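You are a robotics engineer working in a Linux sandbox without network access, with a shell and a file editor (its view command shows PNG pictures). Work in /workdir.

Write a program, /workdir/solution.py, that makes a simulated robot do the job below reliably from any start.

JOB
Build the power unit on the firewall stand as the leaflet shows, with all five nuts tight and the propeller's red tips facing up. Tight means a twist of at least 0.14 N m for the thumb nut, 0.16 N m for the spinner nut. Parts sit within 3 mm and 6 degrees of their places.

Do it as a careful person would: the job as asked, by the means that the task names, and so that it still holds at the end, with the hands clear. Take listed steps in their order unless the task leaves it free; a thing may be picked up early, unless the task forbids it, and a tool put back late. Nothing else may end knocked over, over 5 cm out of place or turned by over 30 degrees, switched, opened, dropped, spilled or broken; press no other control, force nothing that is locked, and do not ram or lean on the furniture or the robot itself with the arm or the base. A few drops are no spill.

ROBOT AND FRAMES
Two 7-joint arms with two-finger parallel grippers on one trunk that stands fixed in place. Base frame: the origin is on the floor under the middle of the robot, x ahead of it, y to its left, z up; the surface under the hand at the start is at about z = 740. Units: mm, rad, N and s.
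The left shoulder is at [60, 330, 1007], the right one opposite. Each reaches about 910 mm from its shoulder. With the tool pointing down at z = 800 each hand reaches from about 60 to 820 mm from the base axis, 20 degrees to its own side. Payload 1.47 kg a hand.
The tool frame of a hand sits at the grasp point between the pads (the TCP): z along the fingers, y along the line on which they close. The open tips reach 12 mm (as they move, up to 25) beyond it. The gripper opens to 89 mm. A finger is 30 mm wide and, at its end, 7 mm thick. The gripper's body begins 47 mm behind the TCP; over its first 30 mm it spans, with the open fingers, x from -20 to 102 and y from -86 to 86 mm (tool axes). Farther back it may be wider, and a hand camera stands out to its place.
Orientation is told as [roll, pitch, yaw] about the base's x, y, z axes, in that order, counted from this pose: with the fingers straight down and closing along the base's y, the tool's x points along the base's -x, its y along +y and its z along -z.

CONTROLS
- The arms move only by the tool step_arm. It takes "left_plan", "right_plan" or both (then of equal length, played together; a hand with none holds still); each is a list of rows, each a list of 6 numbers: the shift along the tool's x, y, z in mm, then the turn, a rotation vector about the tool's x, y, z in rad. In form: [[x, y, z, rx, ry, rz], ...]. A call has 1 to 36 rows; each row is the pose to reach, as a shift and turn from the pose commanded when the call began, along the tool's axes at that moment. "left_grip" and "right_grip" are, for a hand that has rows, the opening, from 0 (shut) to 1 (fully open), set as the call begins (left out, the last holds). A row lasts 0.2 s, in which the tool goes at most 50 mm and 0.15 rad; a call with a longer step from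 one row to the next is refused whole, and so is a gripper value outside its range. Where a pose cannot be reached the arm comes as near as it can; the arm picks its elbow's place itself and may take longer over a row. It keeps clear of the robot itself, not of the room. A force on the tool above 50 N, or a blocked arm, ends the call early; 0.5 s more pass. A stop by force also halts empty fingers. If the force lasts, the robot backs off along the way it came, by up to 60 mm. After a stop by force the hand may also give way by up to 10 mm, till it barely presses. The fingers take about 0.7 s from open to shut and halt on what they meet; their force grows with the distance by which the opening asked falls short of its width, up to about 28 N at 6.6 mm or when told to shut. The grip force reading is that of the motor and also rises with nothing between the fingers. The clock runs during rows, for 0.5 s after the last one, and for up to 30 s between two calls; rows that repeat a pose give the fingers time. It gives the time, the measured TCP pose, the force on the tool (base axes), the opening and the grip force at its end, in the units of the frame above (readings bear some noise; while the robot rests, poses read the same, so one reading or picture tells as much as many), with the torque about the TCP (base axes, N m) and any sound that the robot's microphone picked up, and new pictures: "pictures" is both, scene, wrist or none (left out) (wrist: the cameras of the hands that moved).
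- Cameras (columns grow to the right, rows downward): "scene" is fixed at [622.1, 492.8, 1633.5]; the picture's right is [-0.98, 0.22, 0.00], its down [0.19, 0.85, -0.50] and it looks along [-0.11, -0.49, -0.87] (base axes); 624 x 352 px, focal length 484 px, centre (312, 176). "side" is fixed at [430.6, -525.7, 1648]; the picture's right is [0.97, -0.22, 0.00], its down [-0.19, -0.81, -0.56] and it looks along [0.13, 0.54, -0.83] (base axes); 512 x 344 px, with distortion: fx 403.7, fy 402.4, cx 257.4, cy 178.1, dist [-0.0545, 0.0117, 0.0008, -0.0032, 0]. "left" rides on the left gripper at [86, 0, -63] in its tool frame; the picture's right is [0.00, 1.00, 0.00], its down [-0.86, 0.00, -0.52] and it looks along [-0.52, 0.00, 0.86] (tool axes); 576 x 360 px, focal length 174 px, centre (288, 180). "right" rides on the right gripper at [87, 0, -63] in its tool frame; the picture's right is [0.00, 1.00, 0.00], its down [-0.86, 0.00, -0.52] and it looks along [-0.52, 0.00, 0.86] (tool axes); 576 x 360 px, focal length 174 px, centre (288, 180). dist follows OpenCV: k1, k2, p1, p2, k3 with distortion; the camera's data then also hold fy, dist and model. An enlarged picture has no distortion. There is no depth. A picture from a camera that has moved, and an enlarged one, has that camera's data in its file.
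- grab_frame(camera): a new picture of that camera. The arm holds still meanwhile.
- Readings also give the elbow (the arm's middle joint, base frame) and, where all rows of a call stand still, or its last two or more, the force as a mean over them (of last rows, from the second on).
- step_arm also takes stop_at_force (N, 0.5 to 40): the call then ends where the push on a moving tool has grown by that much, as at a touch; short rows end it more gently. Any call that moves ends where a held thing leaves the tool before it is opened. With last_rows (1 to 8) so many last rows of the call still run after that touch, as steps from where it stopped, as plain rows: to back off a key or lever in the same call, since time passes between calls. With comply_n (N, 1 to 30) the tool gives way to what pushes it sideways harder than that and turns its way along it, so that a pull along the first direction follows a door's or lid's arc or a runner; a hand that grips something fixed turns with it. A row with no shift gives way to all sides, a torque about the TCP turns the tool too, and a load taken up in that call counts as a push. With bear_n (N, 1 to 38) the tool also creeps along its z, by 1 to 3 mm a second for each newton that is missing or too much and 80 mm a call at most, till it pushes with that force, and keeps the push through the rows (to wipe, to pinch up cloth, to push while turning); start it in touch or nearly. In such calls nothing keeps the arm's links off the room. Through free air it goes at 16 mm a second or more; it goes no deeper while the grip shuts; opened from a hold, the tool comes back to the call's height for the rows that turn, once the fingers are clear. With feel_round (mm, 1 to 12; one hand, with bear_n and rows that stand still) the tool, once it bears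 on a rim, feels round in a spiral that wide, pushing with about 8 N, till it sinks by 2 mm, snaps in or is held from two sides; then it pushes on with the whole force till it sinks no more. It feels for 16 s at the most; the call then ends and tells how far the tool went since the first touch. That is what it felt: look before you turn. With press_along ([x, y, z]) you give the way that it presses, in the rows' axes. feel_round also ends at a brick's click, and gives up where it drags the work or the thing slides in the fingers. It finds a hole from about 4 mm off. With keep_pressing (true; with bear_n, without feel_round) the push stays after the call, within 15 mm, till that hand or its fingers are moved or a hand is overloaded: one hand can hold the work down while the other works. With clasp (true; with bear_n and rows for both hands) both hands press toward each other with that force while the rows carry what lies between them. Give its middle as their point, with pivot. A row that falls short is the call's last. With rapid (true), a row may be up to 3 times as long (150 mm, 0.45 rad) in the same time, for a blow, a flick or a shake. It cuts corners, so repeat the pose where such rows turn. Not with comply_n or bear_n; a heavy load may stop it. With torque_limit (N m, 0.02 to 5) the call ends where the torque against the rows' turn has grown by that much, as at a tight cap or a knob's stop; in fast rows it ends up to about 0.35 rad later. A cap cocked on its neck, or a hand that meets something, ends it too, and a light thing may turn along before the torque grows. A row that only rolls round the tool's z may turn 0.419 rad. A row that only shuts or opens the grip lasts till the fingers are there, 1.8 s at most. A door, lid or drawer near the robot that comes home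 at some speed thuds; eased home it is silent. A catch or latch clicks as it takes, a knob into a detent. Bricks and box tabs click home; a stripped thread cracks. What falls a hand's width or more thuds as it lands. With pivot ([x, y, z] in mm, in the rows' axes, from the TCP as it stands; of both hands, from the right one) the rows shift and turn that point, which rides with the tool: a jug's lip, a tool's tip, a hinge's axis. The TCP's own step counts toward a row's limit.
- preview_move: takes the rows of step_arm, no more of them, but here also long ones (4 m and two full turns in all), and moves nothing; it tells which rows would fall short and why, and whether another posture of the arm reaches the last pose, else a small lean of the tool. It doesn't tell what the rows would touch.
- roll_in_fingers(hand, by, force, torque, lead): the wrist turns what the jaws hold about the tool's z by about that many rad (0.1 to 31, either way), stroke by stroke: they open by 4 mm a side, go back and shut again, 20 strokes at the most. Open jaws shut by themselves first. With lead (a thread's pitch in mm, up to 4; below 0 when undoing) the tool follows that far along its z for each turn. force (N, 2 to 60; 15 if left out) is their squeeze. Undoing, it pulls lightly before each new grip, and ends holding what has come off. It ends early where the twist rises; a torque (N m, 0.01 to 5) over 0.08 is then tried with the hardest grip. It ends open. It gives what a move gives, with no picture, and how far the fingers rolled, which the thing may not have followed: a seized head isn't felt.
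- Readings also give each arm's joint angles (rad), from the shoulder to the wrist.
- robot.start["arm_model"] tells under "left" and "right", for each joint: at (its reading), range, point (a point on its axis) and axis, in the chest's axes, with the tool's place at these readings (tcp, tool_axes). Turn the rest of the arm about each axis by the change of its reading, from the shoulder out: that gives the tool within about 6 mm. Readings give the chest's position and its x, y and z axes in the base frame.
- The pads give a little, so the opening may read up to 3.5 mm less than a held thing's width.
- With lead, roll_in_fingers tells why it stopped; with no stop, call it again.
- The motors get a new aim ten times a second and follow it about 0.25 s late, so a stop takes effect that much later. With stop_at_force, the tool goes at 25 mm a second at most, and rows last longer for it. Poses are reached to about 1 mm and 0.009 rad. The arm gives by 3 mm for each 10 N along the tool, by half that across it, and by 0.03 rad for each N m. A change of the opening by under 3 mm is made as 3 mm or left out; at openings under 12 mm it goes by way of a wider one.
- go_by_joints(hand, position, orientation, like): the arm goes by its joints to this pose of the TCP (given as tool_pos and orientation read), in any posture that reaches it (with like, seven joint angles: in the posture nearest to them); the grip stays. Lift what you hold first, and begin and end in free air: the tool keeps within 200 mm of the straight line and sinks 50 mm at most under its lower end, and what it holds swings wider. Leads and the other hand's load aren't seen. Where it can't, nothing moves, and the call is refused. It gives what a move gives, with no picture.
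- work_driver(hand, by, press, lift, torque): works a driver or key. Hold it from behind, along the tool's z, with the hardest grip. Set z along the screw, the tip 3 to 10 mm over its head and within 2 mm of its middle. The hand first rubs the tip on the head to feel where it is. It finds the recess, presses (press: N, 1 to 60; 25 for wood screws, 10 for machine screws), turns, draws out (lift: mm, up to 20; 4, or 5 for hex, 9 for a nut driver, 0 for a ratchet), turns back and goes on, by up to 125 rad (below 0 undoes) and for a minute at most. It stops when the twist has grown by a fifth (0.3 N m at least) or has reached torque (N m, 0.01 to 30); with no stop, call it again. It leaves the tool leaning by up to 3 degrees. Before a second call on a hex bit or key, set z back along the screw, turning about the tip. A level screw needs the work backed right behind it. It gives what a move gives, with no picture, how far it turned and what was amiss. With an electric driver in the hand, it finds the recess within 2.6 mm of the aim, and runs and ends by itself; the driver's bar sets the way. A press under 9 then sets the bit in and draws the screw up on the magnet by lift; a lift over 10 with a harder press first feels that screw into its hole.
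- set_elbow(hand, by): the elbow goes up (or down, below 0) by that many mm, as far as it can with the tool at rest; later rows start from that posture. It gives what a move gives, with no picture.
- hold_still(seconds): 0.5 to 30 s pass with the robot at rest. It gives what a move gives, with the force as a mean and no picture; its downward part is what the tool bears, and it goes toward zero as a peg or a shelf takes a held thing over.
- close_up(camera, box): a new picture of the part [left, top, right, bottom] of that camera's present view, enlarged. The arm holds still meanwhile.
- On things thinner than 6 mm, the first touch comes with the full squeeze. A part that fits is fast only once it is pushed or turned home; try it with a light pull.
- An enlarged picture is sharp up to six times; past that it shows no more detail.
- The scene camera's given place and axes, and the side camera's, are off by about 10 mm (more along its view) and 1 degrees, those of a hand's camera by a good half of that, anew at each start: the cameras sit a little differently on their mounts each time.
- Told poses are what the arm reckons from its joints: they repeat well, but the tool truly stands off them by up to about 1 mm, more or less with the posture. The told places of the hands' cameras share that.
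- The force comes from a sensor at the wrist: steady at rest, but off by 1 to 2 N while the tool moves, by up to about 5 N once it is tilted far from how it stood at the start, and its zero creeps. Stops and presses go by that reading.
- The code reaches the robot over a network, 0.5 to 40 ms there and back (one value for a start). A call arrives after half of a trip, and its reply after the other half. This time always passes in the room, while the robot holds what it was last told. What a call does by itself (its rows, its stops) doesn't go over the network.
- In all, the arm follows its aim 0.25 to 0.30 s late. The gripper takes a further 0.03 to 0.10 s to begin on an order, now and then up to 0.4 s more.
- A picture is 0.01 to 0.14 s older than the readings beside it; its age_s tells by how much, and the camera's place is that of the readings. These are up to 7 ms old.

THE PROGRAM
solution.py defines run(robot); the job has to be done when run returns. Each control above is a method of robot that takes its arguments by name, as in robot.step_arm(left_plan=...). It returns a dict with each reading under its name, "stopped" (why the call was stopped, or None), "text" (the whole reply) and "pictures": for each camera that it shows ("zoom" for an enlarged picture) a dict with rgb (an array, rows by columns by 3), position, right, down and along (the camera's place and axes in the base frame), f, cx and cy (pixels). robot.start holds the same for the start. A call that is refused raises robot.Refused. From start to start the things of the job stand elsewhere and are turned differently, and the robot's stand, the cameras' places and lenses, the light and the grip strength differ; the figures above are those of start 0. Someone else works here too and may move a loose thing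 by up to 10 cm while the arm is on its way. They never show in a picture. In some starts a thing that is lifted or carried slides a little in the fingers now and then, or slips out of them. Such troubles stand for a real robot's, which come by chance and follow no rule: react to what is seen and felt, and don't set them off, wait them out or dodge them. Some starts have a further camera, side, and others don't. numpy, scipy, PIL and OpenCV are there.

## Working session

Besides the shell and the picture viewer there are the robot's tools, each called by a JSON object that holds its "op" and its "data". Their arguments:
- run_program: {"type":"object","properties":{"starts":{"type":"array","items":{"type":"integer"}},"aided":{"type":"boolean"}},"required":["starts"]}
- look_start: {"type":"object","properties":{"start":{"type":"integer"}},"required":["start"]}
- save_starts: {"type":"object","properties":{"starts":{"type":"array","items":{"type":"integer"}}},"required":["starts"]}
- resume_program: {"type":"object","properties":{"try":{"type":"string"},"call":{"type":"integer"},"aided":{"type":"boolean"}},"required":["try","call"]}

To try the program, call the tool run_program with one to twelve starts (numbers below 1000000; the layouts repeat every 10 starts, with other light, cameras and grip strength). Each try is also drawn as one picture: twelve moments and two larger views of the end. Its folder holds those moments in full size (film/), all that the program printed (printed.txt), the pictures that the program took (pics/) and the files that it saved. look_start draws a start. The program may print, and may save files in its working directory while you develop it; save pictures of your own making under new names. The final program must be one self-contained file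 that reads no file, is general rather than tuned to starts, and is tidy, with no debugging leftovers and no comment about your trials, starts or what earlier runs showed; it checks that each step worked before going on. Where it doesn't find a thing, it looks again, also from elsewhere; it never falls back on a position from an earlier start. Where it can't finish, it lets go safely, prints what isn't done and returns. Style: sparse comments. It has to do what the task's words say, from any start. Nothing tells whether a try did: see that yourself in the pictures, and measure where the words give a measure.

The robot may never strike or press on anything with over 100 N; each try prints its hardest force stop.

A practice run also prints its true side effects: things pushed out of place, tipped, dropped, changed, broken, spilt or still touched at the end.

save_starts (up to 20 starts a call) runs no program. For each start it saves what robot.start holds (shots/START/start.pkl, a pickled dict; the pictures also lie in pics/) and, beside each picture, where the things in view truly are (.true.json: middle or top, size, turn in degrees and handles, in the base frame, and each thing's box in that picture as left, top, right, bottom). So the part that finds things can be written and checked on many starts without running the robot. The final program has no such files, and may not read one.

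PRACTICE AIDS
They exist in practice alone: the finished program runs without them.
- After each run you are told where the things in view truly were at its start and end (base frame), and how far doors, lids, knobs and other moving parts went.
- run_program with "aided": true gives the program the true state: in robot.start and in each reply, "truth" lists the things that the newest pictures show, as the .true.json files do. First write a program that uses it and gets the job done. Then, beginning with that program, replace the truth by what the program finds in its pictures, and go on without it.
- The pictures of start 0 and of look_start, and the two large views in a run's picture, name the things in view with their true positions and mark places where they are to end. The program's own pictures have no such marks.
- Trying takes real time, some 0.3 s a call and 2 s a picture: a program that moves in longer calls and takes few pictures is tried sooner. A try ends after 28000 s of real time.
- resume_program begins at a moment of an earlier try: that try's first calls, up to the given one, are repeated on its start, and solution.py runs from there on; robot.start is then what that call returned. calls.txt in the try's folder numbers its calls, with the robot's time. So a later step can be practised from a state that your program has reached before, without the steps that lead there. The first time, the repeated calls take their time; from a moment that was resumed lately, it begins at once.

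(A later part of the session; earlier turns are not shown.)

```bash
cd /workdir/dev; cat p8_job.py; cat x4.py dbg.py build.py
```

```text
# ---------------------------------------------------------------- the job

class Seat:
    """Where a part belongs: on a stud or else in the middle, at height z; entry is the top of what it slips over."""

    def __init__(self, kind, z, entry, stud=None, tight=None):
        self.kind, self.z, self.entry, self.stud, self.tight = kind, z, entry, stud, tight

    def __str__(self):
        name = {"nut": "thumb nut", "spinner": "spinner nut"}.get(self.kind, self.kind)
        return name if self.stud is None else f"{name} on stud {self.stud + 1}"


STUD_ORDER = (0, 3, 1, 2)
SEATS = ([Seat("controller", WALL_Z, WALL_Z + 5)] + [Seat("standoff", WALL_Z, STUD_Z, i) for i in STUD_ORDER]
         + [Seat("motor", MOTOR_Z, STUD_Z)] + [Seat("nut", NUT_Z, STUD_Z, i, 0.14) for i in STUD_ORDER]
         + [Seat("cowl", LIP_Z, SHAFT_Z), Seat("driver", DRIVER_Z, SHAFT_Z), Seat("propeller", PROP_Z, SHAFT_Z),
            Seat("washer", WASHER_Z, SHAFT_Z), Seat("spinner", SPINNER_Z, SHAFT_Z, tight=0.16)])
ATTEMPTS = 6
STROKE_STEP = 0.07
STROKE_GRIPS = ((0.0, 0), (0.0, 7), (0.0, -7), (0.2, 0), (0.2, 7), (0.2, -7), (0.35, -1), (0.35, -7), (0.5, -6),
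                (0.6, -7), (0.7, -8))  # lean, and place along the fingertips


class Job(Handler):
    done = 0

    def seated(self, seat):
        point = self.on_stand(0, 0, seat.z) if seat.stud is None else self.stud(seat.stud, seat.z)
        return Part(seat.kind, point, self.stand[3] + np.pi)

    def wanted(self):
        return [seat.kind for seat in SEATS[self.done:]]

    def persist(self, what, action, *arguments):
        """Tries an action again after a mishap, each time with a fresh look round."""
        for attempt in range(ATTEMPTS):
            try:
                if attempt:
                    self.let_go()
                    self.survey(self.wanted())
                return action(*arguments)
            except (Failed, self.robot.Refused) as trouble:
                print(f"{what}: {trouble}")
        raise Failed(f"{what} did not work out")

    # ------------------------------------------------------------ fetching

    def plan_fitting(self, part, seat):
        """The best grip that takes an upright part to its seat, with the hand's yaw there, or None."""
        goal, solids, way_out = self.seated(seat), self.solids(part), self.way_out(part)
        best, plan = -np.inf, None
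        for hand, lean in itertools.product(self.hands, LEANS):
            eases = {}
            for grip in carrying_grips(hand, part, lean):
                yaws = ALL_YAWS
                if part.kind in SYMMETRY:
                    yaws = goal.yaw - grip.turn(lean) + np.arange(0, 6.28, SYMMETRY[part.kind])
                keys = [round(wrap(yaw) / 0.05) for yaw in yaws]
                for key, yaw in zip(keys, yaws):
                    if key not in eases:
                        eases[key] = self.ease(hand, grip.pose(goal.foot, yaw, lean), (seat.entry + 13 - seat.z) * UP,
                                               grip.loose, solids)
                places = [(eases[key], yaw) for key, yaw in zip(keys, yaws) if eases[key] is not None]
                if places and max(places)[0] + 14 - 3 * lean > best:
                    score = self.ease_of_taking(grip, solids, way_out)
                    if score is not None and score + max(places)[0] > best:
                        best, plan = score + max(places)[0], (grip, max(places)[1])
        return plan

    def plan_clearing(self, part):
        """A grip and a pose that take a neighbour away from a part."""
        others = sorted((other for other in self.parts if other is not part and other.kind != "propeller"),
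                        key=lambda other: apart(other.middle, part.middle) - other.radius)
        plans = (self.plan_relay(other) for other in others if apart(other.middle, part.middle) < other.radius + 110)
        return next(filter(None, plans), None)

    def detour(self, part, seat):
        """A grip and a pose that bring a part nearer to being fitted: stood up, set elsewhere or given room."""
        if part.lying:
            plan = self.plan_righting(part) or self.plan_relay(part, self.plan_righting)
        else:
            plan = self.plan_relay(part, lambda moved: self.plan_fitting(moved, seat))
        return plan or self.plan_clearing(part)

    def fetch(self, seat):
        """Picks up a part for a seat; gives the grip and the hand's yaw at the seat."""
        for _ in range(5):
            parts = sorted((part for part in self.parts if part.kind == seat.kind),
                           key=lambda part: apart(part.foot, self.seated(seat).foot))
            if not parts:
                raise Failed("it was not found")
            plan = next(filter(None, (self.plan_fitting(part, seat) for part in parts if not part.lying)), None)
            if plan:
                self.take(plan[0])
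                return plan
            plan = next(filter(None, (self.detour(part, seat) for part in parts)), None)
            if not plan:
                break
            self.carry(*plan)
        raise Failed("no hand can get to it")

    def is_shut_in(self, part):
        """Whether the growing unit will be in the way of every ordinary grip on a loose part."""
        last = max(i for i, seat in enumerate(SEATS) if seat.kind == part.kind)
        solids = self.solids(part) + [solid for seat in SEATS[:last] for solid in self.seated(seat).solids()]
        grips = (grip for lean in LEANS for hand in self.hands for grip in carrying_grips(hand, part, lean))
        way_out = self.way_out(part)
        return all(self.ease_of_taking(grip, solids, way_out) is None for grip in grips)

    def make_room(self):
        for _ in range(6):
            parts = (part for part in self.parts if apart(part.middle, self.stand) < 220 and self.is_shut_in(part))
            plan = next(filter(None, (self.plan_relay(part) or self.plan_clearing(part) for part in parts)), None)
            if not plan:
                return
            say("make room", plan[0].part.kind, plan[0].part.foot)  #DBG
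            self.carry(*plan)

    # ------------------------------------------------------------ fitting

    def inspect(self, grip):
        """Measures how the part sits in the fingers."""
        hand, part = grip.hand, grip.part
        grip.follow(hand.pose)
        part.locate_held(hand.look(part.middle, part.frame), hand.pose[3])
        if part.kind == "propeller":
            part.follow_blades(hand.look())
        before = grip.foot  #DBG
        grip.record(hand.pose)
        say("held", part.kind, grip.foot - before, np.degrees(part.tilt), part.share, true_error(part))  #DBG

    def insert(self, grip, seat, yaw):
        """Lines the part up over its seat and lowers it; tells whether it went in."""
        hand, goal = grip.hand, self.seated(seat)
        self.inspect(grip)
        lean = grip.upright_lean()
        if seat.kind in SYMMETRY:
            yaw += wrap(goal.yaw - grip.turn(lean) - yaw, SYMMETRY[seat.kind])
        pose = grip.pose(at_height(goal.foot, seat.entry + 4), yaw, lean)
        hand.move(pose)
        if apart(hand.tcp, pose) > 0.35:
            hand.move(pose)
        inside = min(seat.entry - 3, WALL_Z - 3 if seat.kind == "cowl" else np.inf)
        for _ in range(3):
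            hand.shift((seat.z - 0.5 - grip.foot_height()) * UP, pace=2, stop_at_force=4 if seat.tight else 7)
            self.check(grip)
            say("  down", hand.tcp[:2] - pose[:2], hand.force, grip.foot_height() - seat.z, bool(hand.stopped))  #DBG
            if grip.foot_height() < (inside if seat.tight else seat.z + 2):
                return True
            hand.play([hand.pose] * 3, bear_n=8, feel_round=3, press_along=(hand.axes.T @ -UP).tolist())
            self.check(grip)
            say("  feel", hand.tcp[:2] - pose[:2], hand.force, grip.foot_height() - seat.z, (hand.stopped or "")[30:110])  #DBG
            if grip.foot_height() > inside:
                break
        return grip.foot_height() < inside

    def find_askew(self, hand, seat):
        """None if the part shows on its seat, from where the hand is or from higher up; else the part as it sits."""
        askew = []
        for height in (None, 170, 230):
            goal, part = self.seated(seat), self.seated(seat)
            if height:
                self.travel(hand, self.vantage(hand, goal.middle, height, (height - 200) / 50), FULL_OPEN)
            score = self.sight(hand, part, 4)
            say("sits", seat.kind, part.foot - goal.foot, np.degrees(wrap(part.yaw - goal.yaw)), score, true_error(goal))  #DBG
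            if score > 0.4 and apart(part.foot, goal.foot) < 2.5 and abs(wrap(part.yaw - goal.yaw)) < 0.08:
                return None
            askew += [part] * int(score > 0.5)
        if len(askew) < 2:
            raise Failed("it does not show on its seat")
        return askew[-1]

    def put_on(self, seat):
        """Takes a part to its seat and lets go of it there; gives the hand."""
        grip, yaw = self.fetch(seat)
        above = at_height(self.seated(seat).foot, seat.entry + 13)
        self.travel(grip.hand, grip.pose(above, yaw, grip.upright_lean()), load=grip.load())
        for _ in range(3):
            self.check(grip)
            if self.insert(grip, seat, yaw):
                self.release(grip)
                self.built.append(self.seated(seat))
                return grip.hand
            grip.hand.shift((above[2] - grip.foot_height()) * UP, pace=10)
        raise Failed("it would not go on")

    def fit(self, seat):
        for _ in range(3):
            hand = self.put_on(seat)
            askew = None if seat.tight else self.find_askew(hand, seat)
            if askew is None:
                return
            self.built.pop()
            self.parts.append(askew)
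        raise Failed("it stays askew")

    # ------------------------------------------------------------ screwing

    def plan_stroke(self, seat):
        """The hand with the best room for a clockwise sweep round a nut, and its poses, taken from the seat."""
        nut, best, plan = self.built[-1], 0.0, None
        solids, shape = self.solids(nut), hand_shape(2 * nut.radius + 8)
        low = nut.foot[2] + (2 if nut.kind == "nut" else 4)
        for hand, (lean, along) in itertools.product(self.hands, STROKE_GRIPS):
            poses = [pinch(hand, nut, yaw, lean, 2 * nut.radius, nut.foot, low, along)[0].start
                     for yaw in hand.outward(nut.foot) + np.arange(2.8, -2.8, -STROKE_STEP)]
            rooms, joints = [], None
            for pose in poses:
                joints = hand.solve(lifted(pose, 2.5 * UP), joints)
                slack, clear = (0, 0) if joints is None else self.room(hand, joints, shape, solids)
                rooms.append(min(slack / 2, clear, 4.4) + 0.001 * min(slack, 2 * clear + 40))
            for first, count in itertools.product(range(len(poses) - 9), range(9, 32, 2)):
                room = min(rooms[first:first + count]) * (first + count <= len(poses))
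                merit = count / (count + 9) * max(room - 1, 0) ** 0.5 * (1 - 0.2 * lean - 0.005 * abs(along))
                if merit > best:
                    best, plan = merit, (hand, [lifted(pose, -nut.foot) for pose in poses[first:first + count]])
                    self.why = lean, along, count, room  #DBG
        if plan is None:
            raise Failed("there is no room to turn it")
        return plan

    def stroke(self, hand, poses, limit):
        """Shuts the fingers on the nut, turns till the twist is at limit, opens them and turns back.

        Gives the angle turned, whether the limit was met, and the nut's sideways pull on the hand.
        """
        width = 2 * self.built[-1].radius
        hand.play(poses[:1] + poses[2::2] + poses[-1:], 0.0, loaded=True, torque_limit=limit)
        stopped, opening, pull = hand.stopped or "", hand.opening, hand.force
        angle = wrap(poses[0][3] - hand.pose[3])
        hand.grip(width + 8)
        pull = (pull - hand.force) * [1, 1, 0]
        log("  st", angle, limit, pull, opening, hand.tcp - poses[min(max(round(angle / STROKE_STEP), 0), len(poses) - 1)][:3], hand.joints[2], stopped[:70])  #DBG
        if stopped and "torque" not in stopped:
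            raise Failed("the hand was held up")
        if not -4.5 < opening - width < (10 if stopped else 2.5):
            raise Failed("it is not between the fingers")
        hand.play(poses[max(round(angle / STROKE_STEP) - 1, 0)::-2] + poses[:1] * 2, loaded=True)
        return angle, bool(stopped) and opening - width < 2.5, pull

    def screw(self, seat):
        """Turns a nut down till it resists three strokes in a row with more than the twist that is asked for."""
        hand, sweep = self.plan_stroke(seat)
        self.use(hand)
        nut = self.built[-1]
        axis, start = nut.foot, lifted(sweep[0], nut.foot)
        say("stroke", hand.name, start, self.why)  #DBG
        self.travel(hand, lifted(start, 25 * UP), 2 * nut.radius + 8)
        try:
            hand.move(start, pace=4, stop_at_force=6)
            if hand.tcp[2] > start[2] + 2:
                raise Failed("the fingers met something")
            hand.move(start)
            turns, resisted = 0.0, 0
            while resisted < 3:
                if turns > 13:
                    raise Failed("it does not get tight")
                poses = [lifted(pose, axis) for pose in sweep[:15 if resisted else None]]
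                angle, met, pull = self.stroke(hand, poses, seat.tight + (0.05 if turns < 9 else 0.01))
                turns, resisted = turns + angle / (2 * np.pi), (resisted + 1) * met
                axis = nut.foot + np.clip(axis + 0.08 * pull * (not met) - nut.foot, -2.5, 2.5)
            probe(self, hand, [lifted(pose, axis) for pose in sweep[:15]], turns, axis)  #DBG
        finally:
            hand.shift(25 * UP)

    # ------------------------------------------------------------ all steps

    def mount(self, seat):
        """Fits a part, unless an earlier attempt has left it on its seat and it is nowhere else, and tightens it."""
        if sum(part.kind == seat.kind for part in self.parts) == self.wanted().count(seat.kind):
            del self.built[self.done:]
        if len(self.built) == self.done:
            self.fit(seat)
        if seat.tight:
            self.screw(seat)
        self.done += 1

    def build(self):
        self.find_stand()
        for hand in self.hands[::-1]:
            self.learn_camera(hand)
        self.survey(self.wanted())
        self.persist("making room", self.make_room)
        for seat in SEATS:
            self.persist(seat, self.mount, seat)

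    def withdraw(self):
        with contextlib.suppress(Failed, self.robot.Refused):
            self.let_go()
        for hand in self.hands:
            try:
                self.park(hand)
            except (Failed, self.robot.Refused) as trouble:
                print(f"The {hand.name} hand is not parked, as {trouble}.")


def run(robot):
    job = Job(robot)
    try:
        job.build()
        print("The power unit is built and all five nuts are tight.")
    except (Failed, robot.Refused) as trouble:
        print(f"Stopped, as {trouble}. Not done: {', '.join(str(seat) for seat in SEATS[job.done:])}.")
    if job.stand is not None:
        job.withdraw()
def main(robot):
    global ATTEMPTS
    ATTEMPTS = 4
    _run(robot)
import pickle as _pk, time as _tm, traceback as _tb
np.set_printoptions(precision=2, suppress=True, linewidth=170)
NOTES = []
_T0 = _tm.time()
PARTNAMES = ('speed controller', 'standoff', 'outrunner motor', 'round cowl', 'propeller driver', 'wooden propeller', 'propeller washer', 'thumb nut', 'spinner nut')
class Spy:
    def __init__(s, robot):
        s.r = robot; s.start = robot.start; s.Refused = robot.Refused; s.n = 0; s.t = robot.start.get('time_s', 0); s.truth = None; s.calls = []; s.seen = {}
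        global SPY; SPY = s
    def __getattr__(s, name):
        def call(**k):
            r = getattr(s.r, name)(**k); s.n += 1; s.t = r.get('time_s', s.t)
            if r.get('truth'):
                s.truth = r['truth']
                for t in things():
                    if t['name'] not in PARTNAMES:
                        old = s.seen.setdefault(t['name'], [])
                        if not any(np.abs(np.subtract(t['centre'], c)).max() < 2.5 for c in old):
                            if old and min(apart(t['centre'], c) for c in old) < 40: say('MOVED', t['name'], t['centre'], old)
                            old.append(t['centre'])
            if 'sound' in r.get('text', ''): say('SOUND', [l for l in r['text'].split('\n') if 'sound' in l])
            s.calls.append((name, {a: (b if not a.endswith('plan') else (len(b), np.round(b[-1], 3))) for a, b in k.items()}, {a: b for a, b in r.items() if a not in ('pictures', 'truth')}))
            return r
        return call
def note(tag, view, **k):
    NOTES.append(dict(tag=tag, n=SPY.n, png=cv2.imencode('.png', view.rgb)[1], f=view.f, mat=view.mat, cx=view.centre[0] + .5, cy=view.centre[1] + .5, position=view.told_eye,
                      right=view.told_axes[:, 0], down=view.told_axes[:, 1], along=view.told_axes[:, 2],
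                      mount=np.r_[view.told_axes.T @ (view.eye - view.told_eye), rotvec(view.told_axes.T @ view.axes)], **k))
LOG = []
def log(*a):
    LOG.append(f'[{SPY.n} {SPY.t:.0f}s] ' + ' '.join(str(round(float(x), 2) if isinstance(x, (float, np.floating)) else x) for x in a))
    if QUIET == 0: __builtins_print(LOG[-1])
say = log
QUIET = 1
__builtins_print = print
def print(*a):
    log('PRINT', *a); __builtins_print(f'[{SPY.n}]', *a)
def flush():
    say('real', _tm.time() - _T0)
    _pk.dump(NOTES, open('notes.pkl', 'wb')); _pk.dump(SPY.calls, open('calls.pkl', 'wb')); open('log.txt', 'w').write('\n'.join(LOG) + '\n')
def things():
    T = SPY.truth or []
    return T['things'] if isinstance(T, dict) else T
def true_near(part):
    T = [q for q in true_parts(things()) if q.kind == part.kind]
    return min(T, key=lambda q: np.linalg.norm(q.middle - part.middle)) if T else None
def true_error(part):
    q = true_near(part)
    return '' if q is None else f'ERR {np.round(part.middle - q.middle, 1)} t{q.true_tilt}' + (f' y{np.degrees(wrap(part.yaw - q.yaw, SYMMETRY[part.kind])):.0f}' if part.kind in SYMMETRY else '')
def true_pose(part):
    q = true_near(part)
    return '' if q is None else f'{q.middle} y{np.degrees(q.yaw):.0f}'
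def report_survey(job, wanted):
    say('survey', len(job.parts), 'of', len(wanted), ' '.join(f'{p.kind[:4]}{"L" * int(p.lying)}{p.score * 100:.0f}({p.middle[0]:.0f},{p.middle[1]:.0f},{p.foot[2]:.0f})' for p in job.holders + job.parts))
def true_parts(things):
    K = {'speed controller': 'controller', 'standoff': 'standoff', 'outrunner motor': 'motor', 'round cowl': 'cowl', 'propeller driver': 'driver', 'wooden propeller': 'propeller',
         'propeller washer': 'washer', 'thumb nut': 'nut', 'spinner nut': 'spinner', 'peg board': 'board'}
    out = []
    for t in things:
        k = K.get(t['name'])
        if k is None or any(p.kind == k and apart(p.middle, t['centre']) < 3 for p in out): continue
        lying = t['tilt'] > 45
        yaw = np.radians(t['yaw'] + {'propeller': 90, 'board': 90, 'controller': -90}.get(k, 0))
        p = Part(k, at_height(t['centre'], t['foot_top_z'][0]), yaw, np.radians(t['tilt']) * lying); out.append(p); p.true_tilt = t['tilt']
        if lying or t['tilt'] > 1: p.foot = np.array(t['centre']) - p.axes[:, 2] * p.height / 2
    return out
def probe(job, hand, poses, turns, axis):
    nut = job.built[-1]
    note("nut", hand.look(nut.middle, 50)); say("tight after", turns, axis - nut.foot, true_pose(nut), true_pose(Part('propeller', nut.foot)) if nut.kind == 'spinner' else '')
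    hits = []
    for limit in (0.24, 0.3, 0.38):
        hits.append(job.stroke(hand, poses, limit)[1])
        if not hits[-1]: break
    hand.look(nut.middle, 50); say("ladder", hits, true_pose(nut), true_pose(Part('propeller', nut.foot)) if nut.kind == 'spinner' else '')
def look_at_upright(job):
    hand = min(job.hands, key=lambda h: -np.linalg.norm(h.tcp - h.parking)); part = job.parts[-1]
    for off in ((0, 0, 0), (60, -90 * hand.side, 0)):
        point = part.foot + off
        job.travel(hand, job.vantage(hand, point, 300, wrap(job.stand[3] + np.pi - hand.outward(point))), FULL_OPEN)
        note("upright", hand.panorama(), stand=hand.stand, hand=hand.name, foot=part.foot, true=(true_near(part) or part).foot, built=[(p.kind, p.foot, p.yaw) for p in job.built])
import sys,glob,re
src=''.join(open(f).read() for f in sorted(glob.glob('/workdir/dev/p[0-9]_*.py')))
if sys.argv[1]=='final':
    src='\n'.join(l for l in src.split('\n') if '#DBG' not in l)
else:
    src+='\n\n_run = run\n'+open('/workdir/dev/dbg.py').read()+'\n\n'+open(sys.argv[1]).read()
    src+='''

def run(robot):
    robot = Spy(robot)
    try: main(robot)
    except Exception: print(_tb.format_exc())
    flush()
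'''
compile(src,'solution','exec')
open('/workdir/solution.py','w').write(src); print(len(src.split('\n')),'lines')
```

```bash
cd /workdir/dev; mkdir -p bak012; cp p*.py dbg.py x4.py bak012/; cat t_stroke.py; echo ------; cat t_s2.py; echo ------; cat off.py; echo -----; cat shown.py; echo ----; cat ed.py; echo ---; cat t_fake.py; ls
```

```text
exec(open("off.py").read()); exec(open("fake.py").read())
import time
job=Job(Fake(0))
for st in ((690,0),(690,-50),(740,0),(690,-150))[int(sys.argv[1])::2]:
    job.stand=np.r_[st,0,0.]
    for idx in (6,7,8,9,14):
        seat=SEATS[idx]; job.built=[job.seated(s) for s in SEATS[:idx+1]]; t=time.time()
        hand,poses=job.plan_stroke(seat)
        nut=job.built[-1]; q=None; E=[]; S=[]
        for p in poses:
            q=hand.solve(lifted(p,nut.foot),q); s,c=job.room(hand,q,hand_shape(2*nut.radius+8),[]); E.append(c); S.append(s)
        print(st,seat,hand.name,np.array(job.why),'yaw',np.degrees(poses[0][3]).round(),'easel %.1f slack %.0f'%(min(E),min(S)),round(time.time()-t,1),flush=True)
------
exec(open("off.py").read()); exec(open("fake.py").read())
job=Job(Fake(0)); job.stand=np.r_[740,0,0,0.]
for idx in (6,7):
  seat=SEATS[idx]; job.built=[job.seated(s) for s in SEATS[:idx+1]]
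  for g in ((0.35,-1),(0.35,-7),(0.5,-6),(0.6,-7),(0.7,-8)):
    STROKE_GRIPS=(g,)
    try: hand,poses=job.plan_stroke(seat)
    except Failed: print(g,'none'); continue
    nut=job.built[-1]; q=None; Q=[]; S=[]
    for p in poses:
        q=hand.solve(lifted(p,nut.foot),q); Q.append(q); S.append(job.room(hand,q,hand_shape(2*nut.radius+8),[])[0])
    print(seat,hand.name,np.array(job.why),np.degrees(poses[0][3]).round(),Q[0],Q[-1],np.array(S)[[0,-1]])
------
import sys,pickle,glob,json,os; sys.path[:0]=['/workdir','/workdir/dev']
from mont import mont
for f in sorted(glob.glob("/workdir/dev/p[0-9]_*.py")): exec(compile(open(f).read(),f,'exec'))
np.set_printoptions(precision=2,suppress=True,linewidth=170)
def load(p): return {d['tag']:d for d in pickle.load(open(p,'rb'))}
def draw(v,P,k=1,col=(0,0,255),im=None,r=12):
    if im is None: im=cv2.resize(v.rgb[...,::-1],None,fx=k,fy=k,interpolation=2)
    for u in v.project(np.asarray(P)[...,:3].reshape(-1,3)):
        if np.all(abs(u)<2000): cv2.circle(im,tuple(np.round(((u+.5)*k-.5)*16).astype(int)),r,col,-1,cv2.LINE_AA,4)
    return im
def truth(s):
    th={}
    for f in glob.glob(f'/workdir/shots/{s%10}/pics/*.true.json'):
        for t in json.load(open(f))['things']: th[(t['name'],tuple(t['centre']))]=t
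    return list(th.values())
def note(*a,**k): pass
def say(*a): print(*a)
def notes(run):
    N=pickle.load(open(f'/workdir/runs/{run}/notes.pkl','rb'))
    M={}
    for h in('left','right'):
        try:
            j=json.load(open(f'/workdir/runs/{run}/pics/000_{h}.json')); j['rgb']=cv2.imread(f'/workdir/runs/{run}/pics/000_{h}.png')[...,::-1]; M[h]=View(j,np.zeros(6)).mat
        except Exception as e: print('no start pic',e)
    first=[d['n'] for d in N if d.get('hand')=='left' and d['tag']=='pano']
    calib=[d['n'] for d in N if d['tag']=='calib']
    for d in N:
        d['rgb']=cv2.imdecode(d['png'],1)
        if 'mat' not in d: d['mat']=M['left' if d['n']<calib[6] else 'right']
        d['v']=View(d,d['mount'],d['mat'])
    return N
def lab(im,t):
    im=np.ascontiguousarray(im); cv2.putText(im,t,(3,14),0,.5,(0,255,255)); return im
-----
from off import *
run,tags,cols,k=sys.argv[1],sys.argv[2].split(','),int(sys.argv[3]),float(sys.argv[4])
lo,hi=(int(sys.argv[5]),int(sys.argv[6])) if len(sys.argv)>5 else (0,99999)
ims=[]
for d in notes(run):
    if (d['tag'] in tags or tags==['all']) and lo<=d['n']<=hi:
        im=draw(d['v'],d['pts'] if d.get('pts') is not None else np.zeros((0,3)),1)
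        ims.append(lab(cv2.resize(im,None,fx=k,fy=k,interpolation=cv2.INTER_AREA),f"{d['n']} {d['tag']} {d.get('kind','')} {d.get('share',0):.2f}"))
mont(ims,'/tmp/m.png',cols); print(len(ims))
----
def sub(f,a,b,n=1):
    s=open(f).read(); assert s.count(a)>=1,(f,a); assert n!=1 or s.count(a)==1,(f,a,s.count(a)); open(f,'w').write(s.replace(a,b))
def between(f,a,b,new):
    s=open(f).read(); i=s.index(a); j=s.index(b,i) if b else len(s); open(f,'w').write(s[:i]+new+s[j:])
---
exec(open("off.py").read()); exec(open("fake.py").read())
import time
exec(open('dbg.py').read()); QUIET=0
Part.fit=lambda *a,**k:1.0; Part.locate=lambda *a,**k:1.0; Part.seek=lambda *a,**k:1.0; Part.likeness=lambda *a,**k:np.ones(1)
def note(*a,**k): pass
def true_error(p): return ''
def true_pose(p): return ''
def true_near(p): return p
def say(*a):
    if a[0] in('seen',): __builtins_print(' ',a[1],a[2],a[3][:3].round(),np.degrees(a[3][3:]).round(),end=';')
    elif a[0] in ('set down','make room','stroke') or a[0].startswith('travel'): __builtins_print(' <',*a,'>',end='')
log=say
def lc(self,hand): hand.stand=self.stand=np.r_[ST,0,0.]
Looker.learn_camera=lc; Looker.find_stand=lambda s:None
_st=Job.stroke
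def st(self,hand,poses,limit):
    self.robot.r.width=2*self.built[-1].radius; a,m,p=_st(self,hand,poses,limit); self.robot.r.width=0; return a,True,p
Job.stroke=st; Part.locate_held=lambda s,*a:setattr(s,'share',1); Part.follow_blades=lambda *a:None
_s=Looker.survey; Hand.panorama=lambda s:s.lens
def interp(self,views,wanted):
    if self.parts: return
    from data import true_parts as tp
    P=true_parts(pickle.load(open(f'/workdir/runs/010_start{20+N%10}/truth.pkl','rb'))+truth(N))
    self.parts=[p for p in P if p.kind!='board']; pr=[p for p in P if p.kind=='propeller'][0]
    self.holders=[p for p in P if p.kind=='board']+[Part('rest',at_height(pr.foot,TABLE),pr.yaw)]
    for p in self.parts:
        if p.lying:
            yaw={'spinner':SPIN[N%10],'nut':p.yaw+np.pi/2}[p.kind]; m=p.middle; p.axes=rot_z(yaw)@rot_y(p.tilt); p.foot=m-p.axes[:,2]*p.height/2; p.foot[2]+=TABLE-p.points()[:,2].min()
Looker.interpret=interp
def report_survey(*a): pass
SPIN=np.radians([-15,-12,12,125,45,-65,-5,-160,-50,-55])
STANDS={0:(690,0),2:(740,0),6:(740,0),9:(690,-150)}
Grip.holds=lambda s:True; pass
ATTEMPTS=1
for N in map(int,sys.argv[1:]):
    ST=STANDS.get(N%10,(690,-50)); __builtins_print('\nLAYOUT',N)
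    r=Spy(Fake(N)); t0=time.time()
    run(r)
    __builtins_print('time',round(time.time()-t0))
bak011
bak012
base0.py
build.py
data.py
dbg.py
ed.py
fake.py
fit0.py
off.py
old6.txt
old7.txt
p1_core.py
p2_hand.py
p3_stand.py
p4_world.py
p5_see.py
p6_cell.py
p7_grip.py
p8_job.py
pano.py
shown.py
state.pkl
t_blade.py
t_cal.py
t_fake.py
t_find.py
t_fk.py
t_force.py
t_held.py
t_ik.py
t_reach.py
t_s2.py
t_shape.py
t_slip.py
t_stats.py
t_stroke.py
t_txt.py
tf.sh
x1.py
x2.py
x3.py
x4.py
```

```bash
cd /workdir/runs; grep -h -E "stroke|tight after|ladder" 012_start5[0-9]/log.txt | cut -c1-200 | head -150
```

```text
[304 399s] stroke left [724.46  48.16 855.1    2.53   0.6 ] (0.6, -7, 17, np.float64(4.409085711144568))
[630 870s] stroke left [724.46  48.16 855.1    2.53   0.6 ] (0.6, -7, 17, np.float64(4.409085711144568))
[645 894s] tight after 0.24 [0. 0. 0.] [732.  43. 830.] y85 
[649 902s] ladder [False] [732.  43. 830.] y85 
[670 937s] stroke right [732.55 -48.63 854.62  -1.55   0.35] (0.35, -1, 13, np.float64(4.413549322401093))
[829 1248s] tight after 6.64 [-0.55 -0.62  0.  ] [732. -42. 830.] y-191 
[833 1254s] ladder [False] [732. -42. 830.] y-192 
[868 1311s] stroke left [646.42  43.21 850.99   3.32   0.  ] (0.0, 0, 29, np.float64(4.448966181643625))
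[940 1510s] tight after 6.29 [1.4  0.01 0.  ] [648.  43. 830.] y-226 
[950 1527s] ladder [True, True, False] [648.  43. 830.] y-231 
[225 317s] stroke right [730.08 -12.84 853.48  -1.92   0.2 ] (0.2, 0, 15, np.float64(4.4015071582035885))
[381 619s] tight after 7.48 [1.12 0.36 0.  ] [732.  -7. 830.] y-135 
[388 630s] ladder [True, False] [732.  -7. 830.] y-137 
[405 655s] stroke right [ 733.07 -100.56  854.62   -1.4     0.35] (0.35, -1, 15, np.float64(4.413364148839174))
[573 1000s] tight after 8.05 [1.17 0.33 0.  ] [732. -92. 830.] y-137 
[577 1007s] ladder [False] [732. -92. 830.] y-137 
[602 1053s] stroke right [647.    -8.12 850.99  -2.92   0.  ] (0.0, 0, 29, np.float64(4.440023500465264))
[673 1246s] tight after 6.02 [0.42 0.94 0.  ] [648.  -7. 830.] y82 
[680 1256s] ladder [True, False] [648.  -7. 830.] y78 
[699 1288s] stroke right [646.94 -93.03 850.99  -1.36   0.  ] (0.0, 0, 29, np.float64(4.448992843213774))
[771 1481s] tight after 6.18 [0.   0.83 0.  ] [648. -92. 830.] y-46 
[778 1494s] ladder [True, False] [648. -92. 830.] y-48 
[903 1670s] stroke right [689.37 -50.61 928.83   0.08   0.  ] (0.0, 0, 31, np.float64(4.409511434838816))
[969 1862s] tight after 6.11 [1.5  1.79 0.  ] [691.  -49.  918.5] y-177 [691. -49. 890.] y0
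[979 1877s] ladder [True, True, True] [691.  -49.  918.5] y-181 [691. -49. 890.] y0
[203 295s] stroke left [773.88  48.15 854.78   2.62   0.7 ] (0.7, -8, 13, np.float64(4.418090549504304))
[359 587s] tight after 6.49 [-0.05 -2.5   0.  ] [782.  43. 830.] y-106 
[366 597s] ladder [True, False] [782.  43. 830.] y-109 
[386 626s] stroke right [781.06 -51.71 854.78  -1.78   0.7 ] (0.7, -8, 13, np.float64(4.417389482020277))
[253 389s] stroke right [731.84  -9.77 853.48  -1.92   0.2 ] (0.2, 0, 15, np.float64(4.353130837907193))
[390 658s] tight after 6.51 [-1.02 -1.84  0.  ] [732.  -8. 830.] y-253 
[397 670s] ladder [True, False] [732.  -8. 830.] y-253 
[419 707s] stroke right [734.97 -97.25 854.62  -1.4    0.35] (0.35, -1, 15, np.float64(4.410467191625659))
[560 990s] tight after 6.77 [0.3 0.7 0. ] [732. -92. 830.] y-266 
[567 1002s] ladder [True, False] [732. -92. 830.] y-267 
[590 1036s] stroke right [648.71  -4.99 850.99  -2.92   0.  ] (0.0, 0, 29, np.float64(4.441000998822385))
[661 1230s] tight after 6.09 [-1.06 -1.35  0.  ] [648.  -8. 830.] y-156 
[671 1244s] ladder [True, True, False] [648.  -8. 830.] y-160 
[691 1271s] stroke right [648.82 -90.07 850.99  -1.35   0.  ] (0.0, 0, 29, np.float64(4.449007328620339))
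[763 1469s] tight after 6.2 [-1.41 -1.07  0.  ] [648. -92. 830.] y-137 
[770 1482s] ladder [True, False] [648. -92. 830.] y-138 
[898 1671s] stroke right [690.87 -54.47 928.83  -1.6    0.  ] (0.0, 7, 31, np.float64(4.409654041326838))
[964 1860s] tight after 6.04 [-0.86 -1.86  0.  ] [689.  -49.  918.5] y-157 [690. -50. 890.] y0
[974 1871s] ladder [True, True, True] [689.  -49.  918.5] y-157 [690. -50. 890.] y0
[209 292s] stroke right [731.78 -11.56 853.48  -1.99   0.2 ] (0.2, 0, 15, np.float64(4.09786964151068))
[362 593s] tight after 7.29 [-0.06 -0.85  0.  ] [732.  -8. 830.] y42 
[372 608s] ladder [True, True, False] [732.  -8. 830.] y38 
[390 633s] stroke right [734.86 -99.4  854.62  -1.4    0.35] (0.35, -1, 15, np.float64(4.41141084238685))
[546 968s] tight after 7.57 [0.   0.99 0.  ] [732. -92. 830.] y-28 
[553 980s] ladder [True, False] [732. -92. 830.] y-29 
[575 1014s] stroke right [648.8   -6.95 850.99  -2.92   0.  ] (0.0, 0, 29, np.float64(4.439761226023284))
[646 1206s] tight after 6.12 [-1.25 -0.38  0.  ] [648.  -8. 830.] y-202 
[656 1221s] ladder [True, True, False] [648.  -8. 830.] y-207 
[674 1246s] stroke right [648.72 -91.63 850.99  -1.36   0.  ] (0.0, 0, 29, np.float64(4.448934369986823))
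[746 1442s] tight after 6.09 [-1.2  -0.53  0.  ] [648. -92. 830.] y-176 
[756 1462s] ladder [True, True, False] [648. -92. 830.] y-185 
[881 1642s] stroke right [691.04 -56.33 928.83  -1.6    0.  ] (0.0, 7, 31, np.float64(4.4103696747080425))
[947 1835s] tight after 6.12 [-0.24 -1.34  0.  ] [691.  -50.  918.5] y-137 [690. -50. 890.] y0
[957 1851s] ladder [True, True, True] [691.  -50.  918.5] y-145 [690. -50. 890.] y0
[221 307s] stroke right [733.06  -4.   853.48  -2.13   0.2 ] (0.2, -7, 15, np.float64(4.409438366074772))
[353 570s] tight after 6.28 [ 0.18 -2.5   0.  ] [732.  -7. 830.] y-43 
[363 591s] ladder [True, True, False] [732.  -7. 830.] y-49 
[381 614s] stroke right [733.6  -97.97 854.62  -1.4    0.35] (0.35, -1, 15, np.float64(4.4122155383323))
[513 880s] tight after 6.33 [ 1.72 -0.57  0.  ] [732. -92. 830.] y-72 
[517 887s] ladder [False] [732. -92. 830.] y-73 
[541 929s] stroke right [647.29  -5.75 850.99  -2.92   0.  ] (0.0, 0, 29, np.float64(4.440310880954171))
[612 1124s] tight after 6.21 [ 0.52 -0.61  0.  ] [648.  -7. 830.] y-119 
[622 1140s] ladder [True, True, False] [648.  -7. 830.] y-129 
[639 1163s] stroke right [647.44 -90.7  850.99  -1.35   0.  ] (0.0, 0, 29, np.float64(4.448995235895092))
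[711 1355s] tight after 6.06 [ 0.88 -0.53  0.  ] [648. -92. 830.] y-104 
[718 1366s] ladder [True, False] [648. -92. 830.] y-108 
[842 1544s] stroke right [689.75 -48.15 928.83   0.08   0.  ] (0.0, 0, 31, np.float64(4.206406387380633))
[908 1741s] tight after 6.08 [ 1.28 -0.09  0.  ] [691.  -49.  918.5] y-127 [691. -49. 890.] y0
[918 1756s] ladder [True, True, True] [691.  -49.  918.5] y-135 [691. -49. 890.] y0
[209 298s] stroke left [774.1   47.94 854.78   2.62   0.7 ] (0.7, -8, 13, np.float64(4.418278990990085))
[380 621s] tight after 6.95 [-0.22 -1.83  0.  ] [782.  43. 830.] y50 
[384 628s] ladder [False] [782.  43. 830.] y50 
[404 658s] stroke right [779.12 -51.83 854.78  -1.78   0.7 ] (0.7, -8, 13, np.float64(4.418811309792606))
[645 1007s] stroke right [779.12 -51.83 854.78  -1.78   0.7 ] (0.7, -8, 13, np.float64(4.418811309792606))
[741 1102s] stroke right [779.12 -51.83 854.78  -1.78   0.7 ] (0.7, -8, 13, np.float64(4.418811309792606))
[837 1192s] stroke right [779.12 -51.83 854.78  -1.78   0.7 ] (0.7, -8, 13, np.float64(4.418811309792606))
[203 281s] stroke right [730.47 -14.01 853.48  -1.93   0.2 ] (0.2, 0, 15, np.float64(4.409071698496368))
[347 563s] tight after 6.89 [1.74 1.02 0.  ] [732.  -8. 830.] y-6 
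[354 574s] ladder [True, False] [732.  -8. 830.] y-9 
[371 597s] stroke right [ 733.05 -101.73  854.62   -1.4     0.35] (0.35, -1, 15, np.float64(4.413881234276849))
[566 996s] tight after 9.15 [1.97 2.06 0.  ] [732. -92. 830.] y-91 
[570 1003s] ladder [False] [732. -92. 830.] y-92 
[593 1037s] stroke right [647.18  -9.1  850.99  -2.92   0.  ] (0.0, 0, 29, np.float64(4.4399641607373335))
[664 1229s] tight after 6.19 [0.2 0.6 0. ] [648.  -8. 830.] y-72 
[671 1240s] ladder [True, False] [648.  -8. 830.] y-73 
[703 1285s] stroke right [646.93 -93.78 850.99  -1.36   0.  ] (0.0, 0, 29, np.float64(4.448932760191856))
[775 1477s] tight after 6.21 [0.99 0.34 0.  ] [648. -92. 830.] y-77 
[782 1490s] ladder [True, False] [648. -92. 830.] y-79 
[205 287s] stroke right [729.54 -12.75 853.48  -1.92   0.2 ] (0.2, 0, 15, np.float64(4.409152839212144))
[361 608s] tight after 7.46 [ 0.75 -1.05  0.  ] [732.  -7. 830.] y2 
[368 619s] ladder [True, False] [732.  -7. 830.] y0 
[388 653s] stroke right [ 732.47 -100.47  854.62   -1.4     0.35] (0.35, -1, 15, np.float64(4.413820487558526))
[544 996s] tight after 7.6 [ 2.5  -0.23  0.  ] [732. -92. 830.] y-71 
[548 1003s] ladder [False] [732. -92. 830.] y-71 
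[571 1039s] stroke right [646.26  -8.17 850.99  -2.92   0.  ] (0.0, 0, 29, np.float64(4.440072365513805))
[642 1232s] tight after 6.25 [0.43 0.03 0.  ] [648.  -7. 830.] y54 
[649 1245s] ladder [True, False] [648.  -7. 830.] y53 
[669 1282s] stroke right [646.34 -92.88 850.99  -1.36   0.  ] (0.0, 0, 29, np.float64(4.4489747444909264))
[741 1480s] tight after 6.18 [0.52 0.18 0.  ] [648. -92. 830.] y18 
[748 1490s] ladder [True, False] [648. -92. 830.] y17 
[994 1813s] stroke right [688.8  -50.49 928.83   0.08   0.  ] (0.0, 0, 31, np.float64(4.409910756151232))
[1063 2011s] tight after 6.05 [0.51 0.46 0.  ] [690.  -50.  918.5] y-155 [690. -50. 890.] y0
[1073 2026s] ladder [True, True, False] [690.  -50.  918.5] y-155 [690. -50. 890.] y0
[249 342s] stroke right [ 732.77 -104.96  853.48   -1.7     0.2 ] (0.2, -7, 21, np.float64(4.426174962505631))
[345 562s] tight after 6.07 [-0.38 -1.64  0.  ] [ 732. -107.  830.] y-215 
[355 577s] ladder [True, True, False] [ 732. -107.  830.] y-220 
[373 601s] stroke right [ 732.76 -191.69  850.99   -2.94    0.  ] (0.0, 0, 29, np.float64(4.425127381045858))
[445 796s] tight after 6.16 [-0.73 -0.66  0.  ] [ 732. -192.  830.] y-253 
[455 813s] ladder [True, True, False] [ 732. -192.  830.] y-260 
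[472 839s] stroke right [ 647.67 -107.07  850.99   -2.92    0.  ] (0.0, 0, 29, np.float64(4.44891436767193))
[544 1040s] tight after 6.26 [-0.13 -0.06  0.  ] [ 648. -107.  830.] y-38 
[554 1058s] ladder [True, True, False] [ 648. -107.  830.] y-44 
[573 1094s] stroke right [ 647.91 -191.92  850.99   -1.37    0.  ] (0.0, 0, 29, np.float64(4.449274244911969))
[645 1289s] tight after 6.07 [-0.06  0.21  0.  ] [ 648. -192.  830.] y-31 
[655 1306s] ladder [True, True, False] [ 648. -192.  830.] y-39 
[774 1480s] stroke right [ 690.22 -149.38  928.83   -0.2     0.  ] (0.0, 0, 31, np.float64(4.441077647883573))
[840 1679s] tight after 6.08 [ 0.81 -0.32  0.  ] [ 691.  -150.   918.5] y-95 [ 690. -149.  890.] y0
[850 1691s] ladder [True, True, True] [ 691.  -150.   918.5] y-95 [ 690. -149.  890.] y0
```

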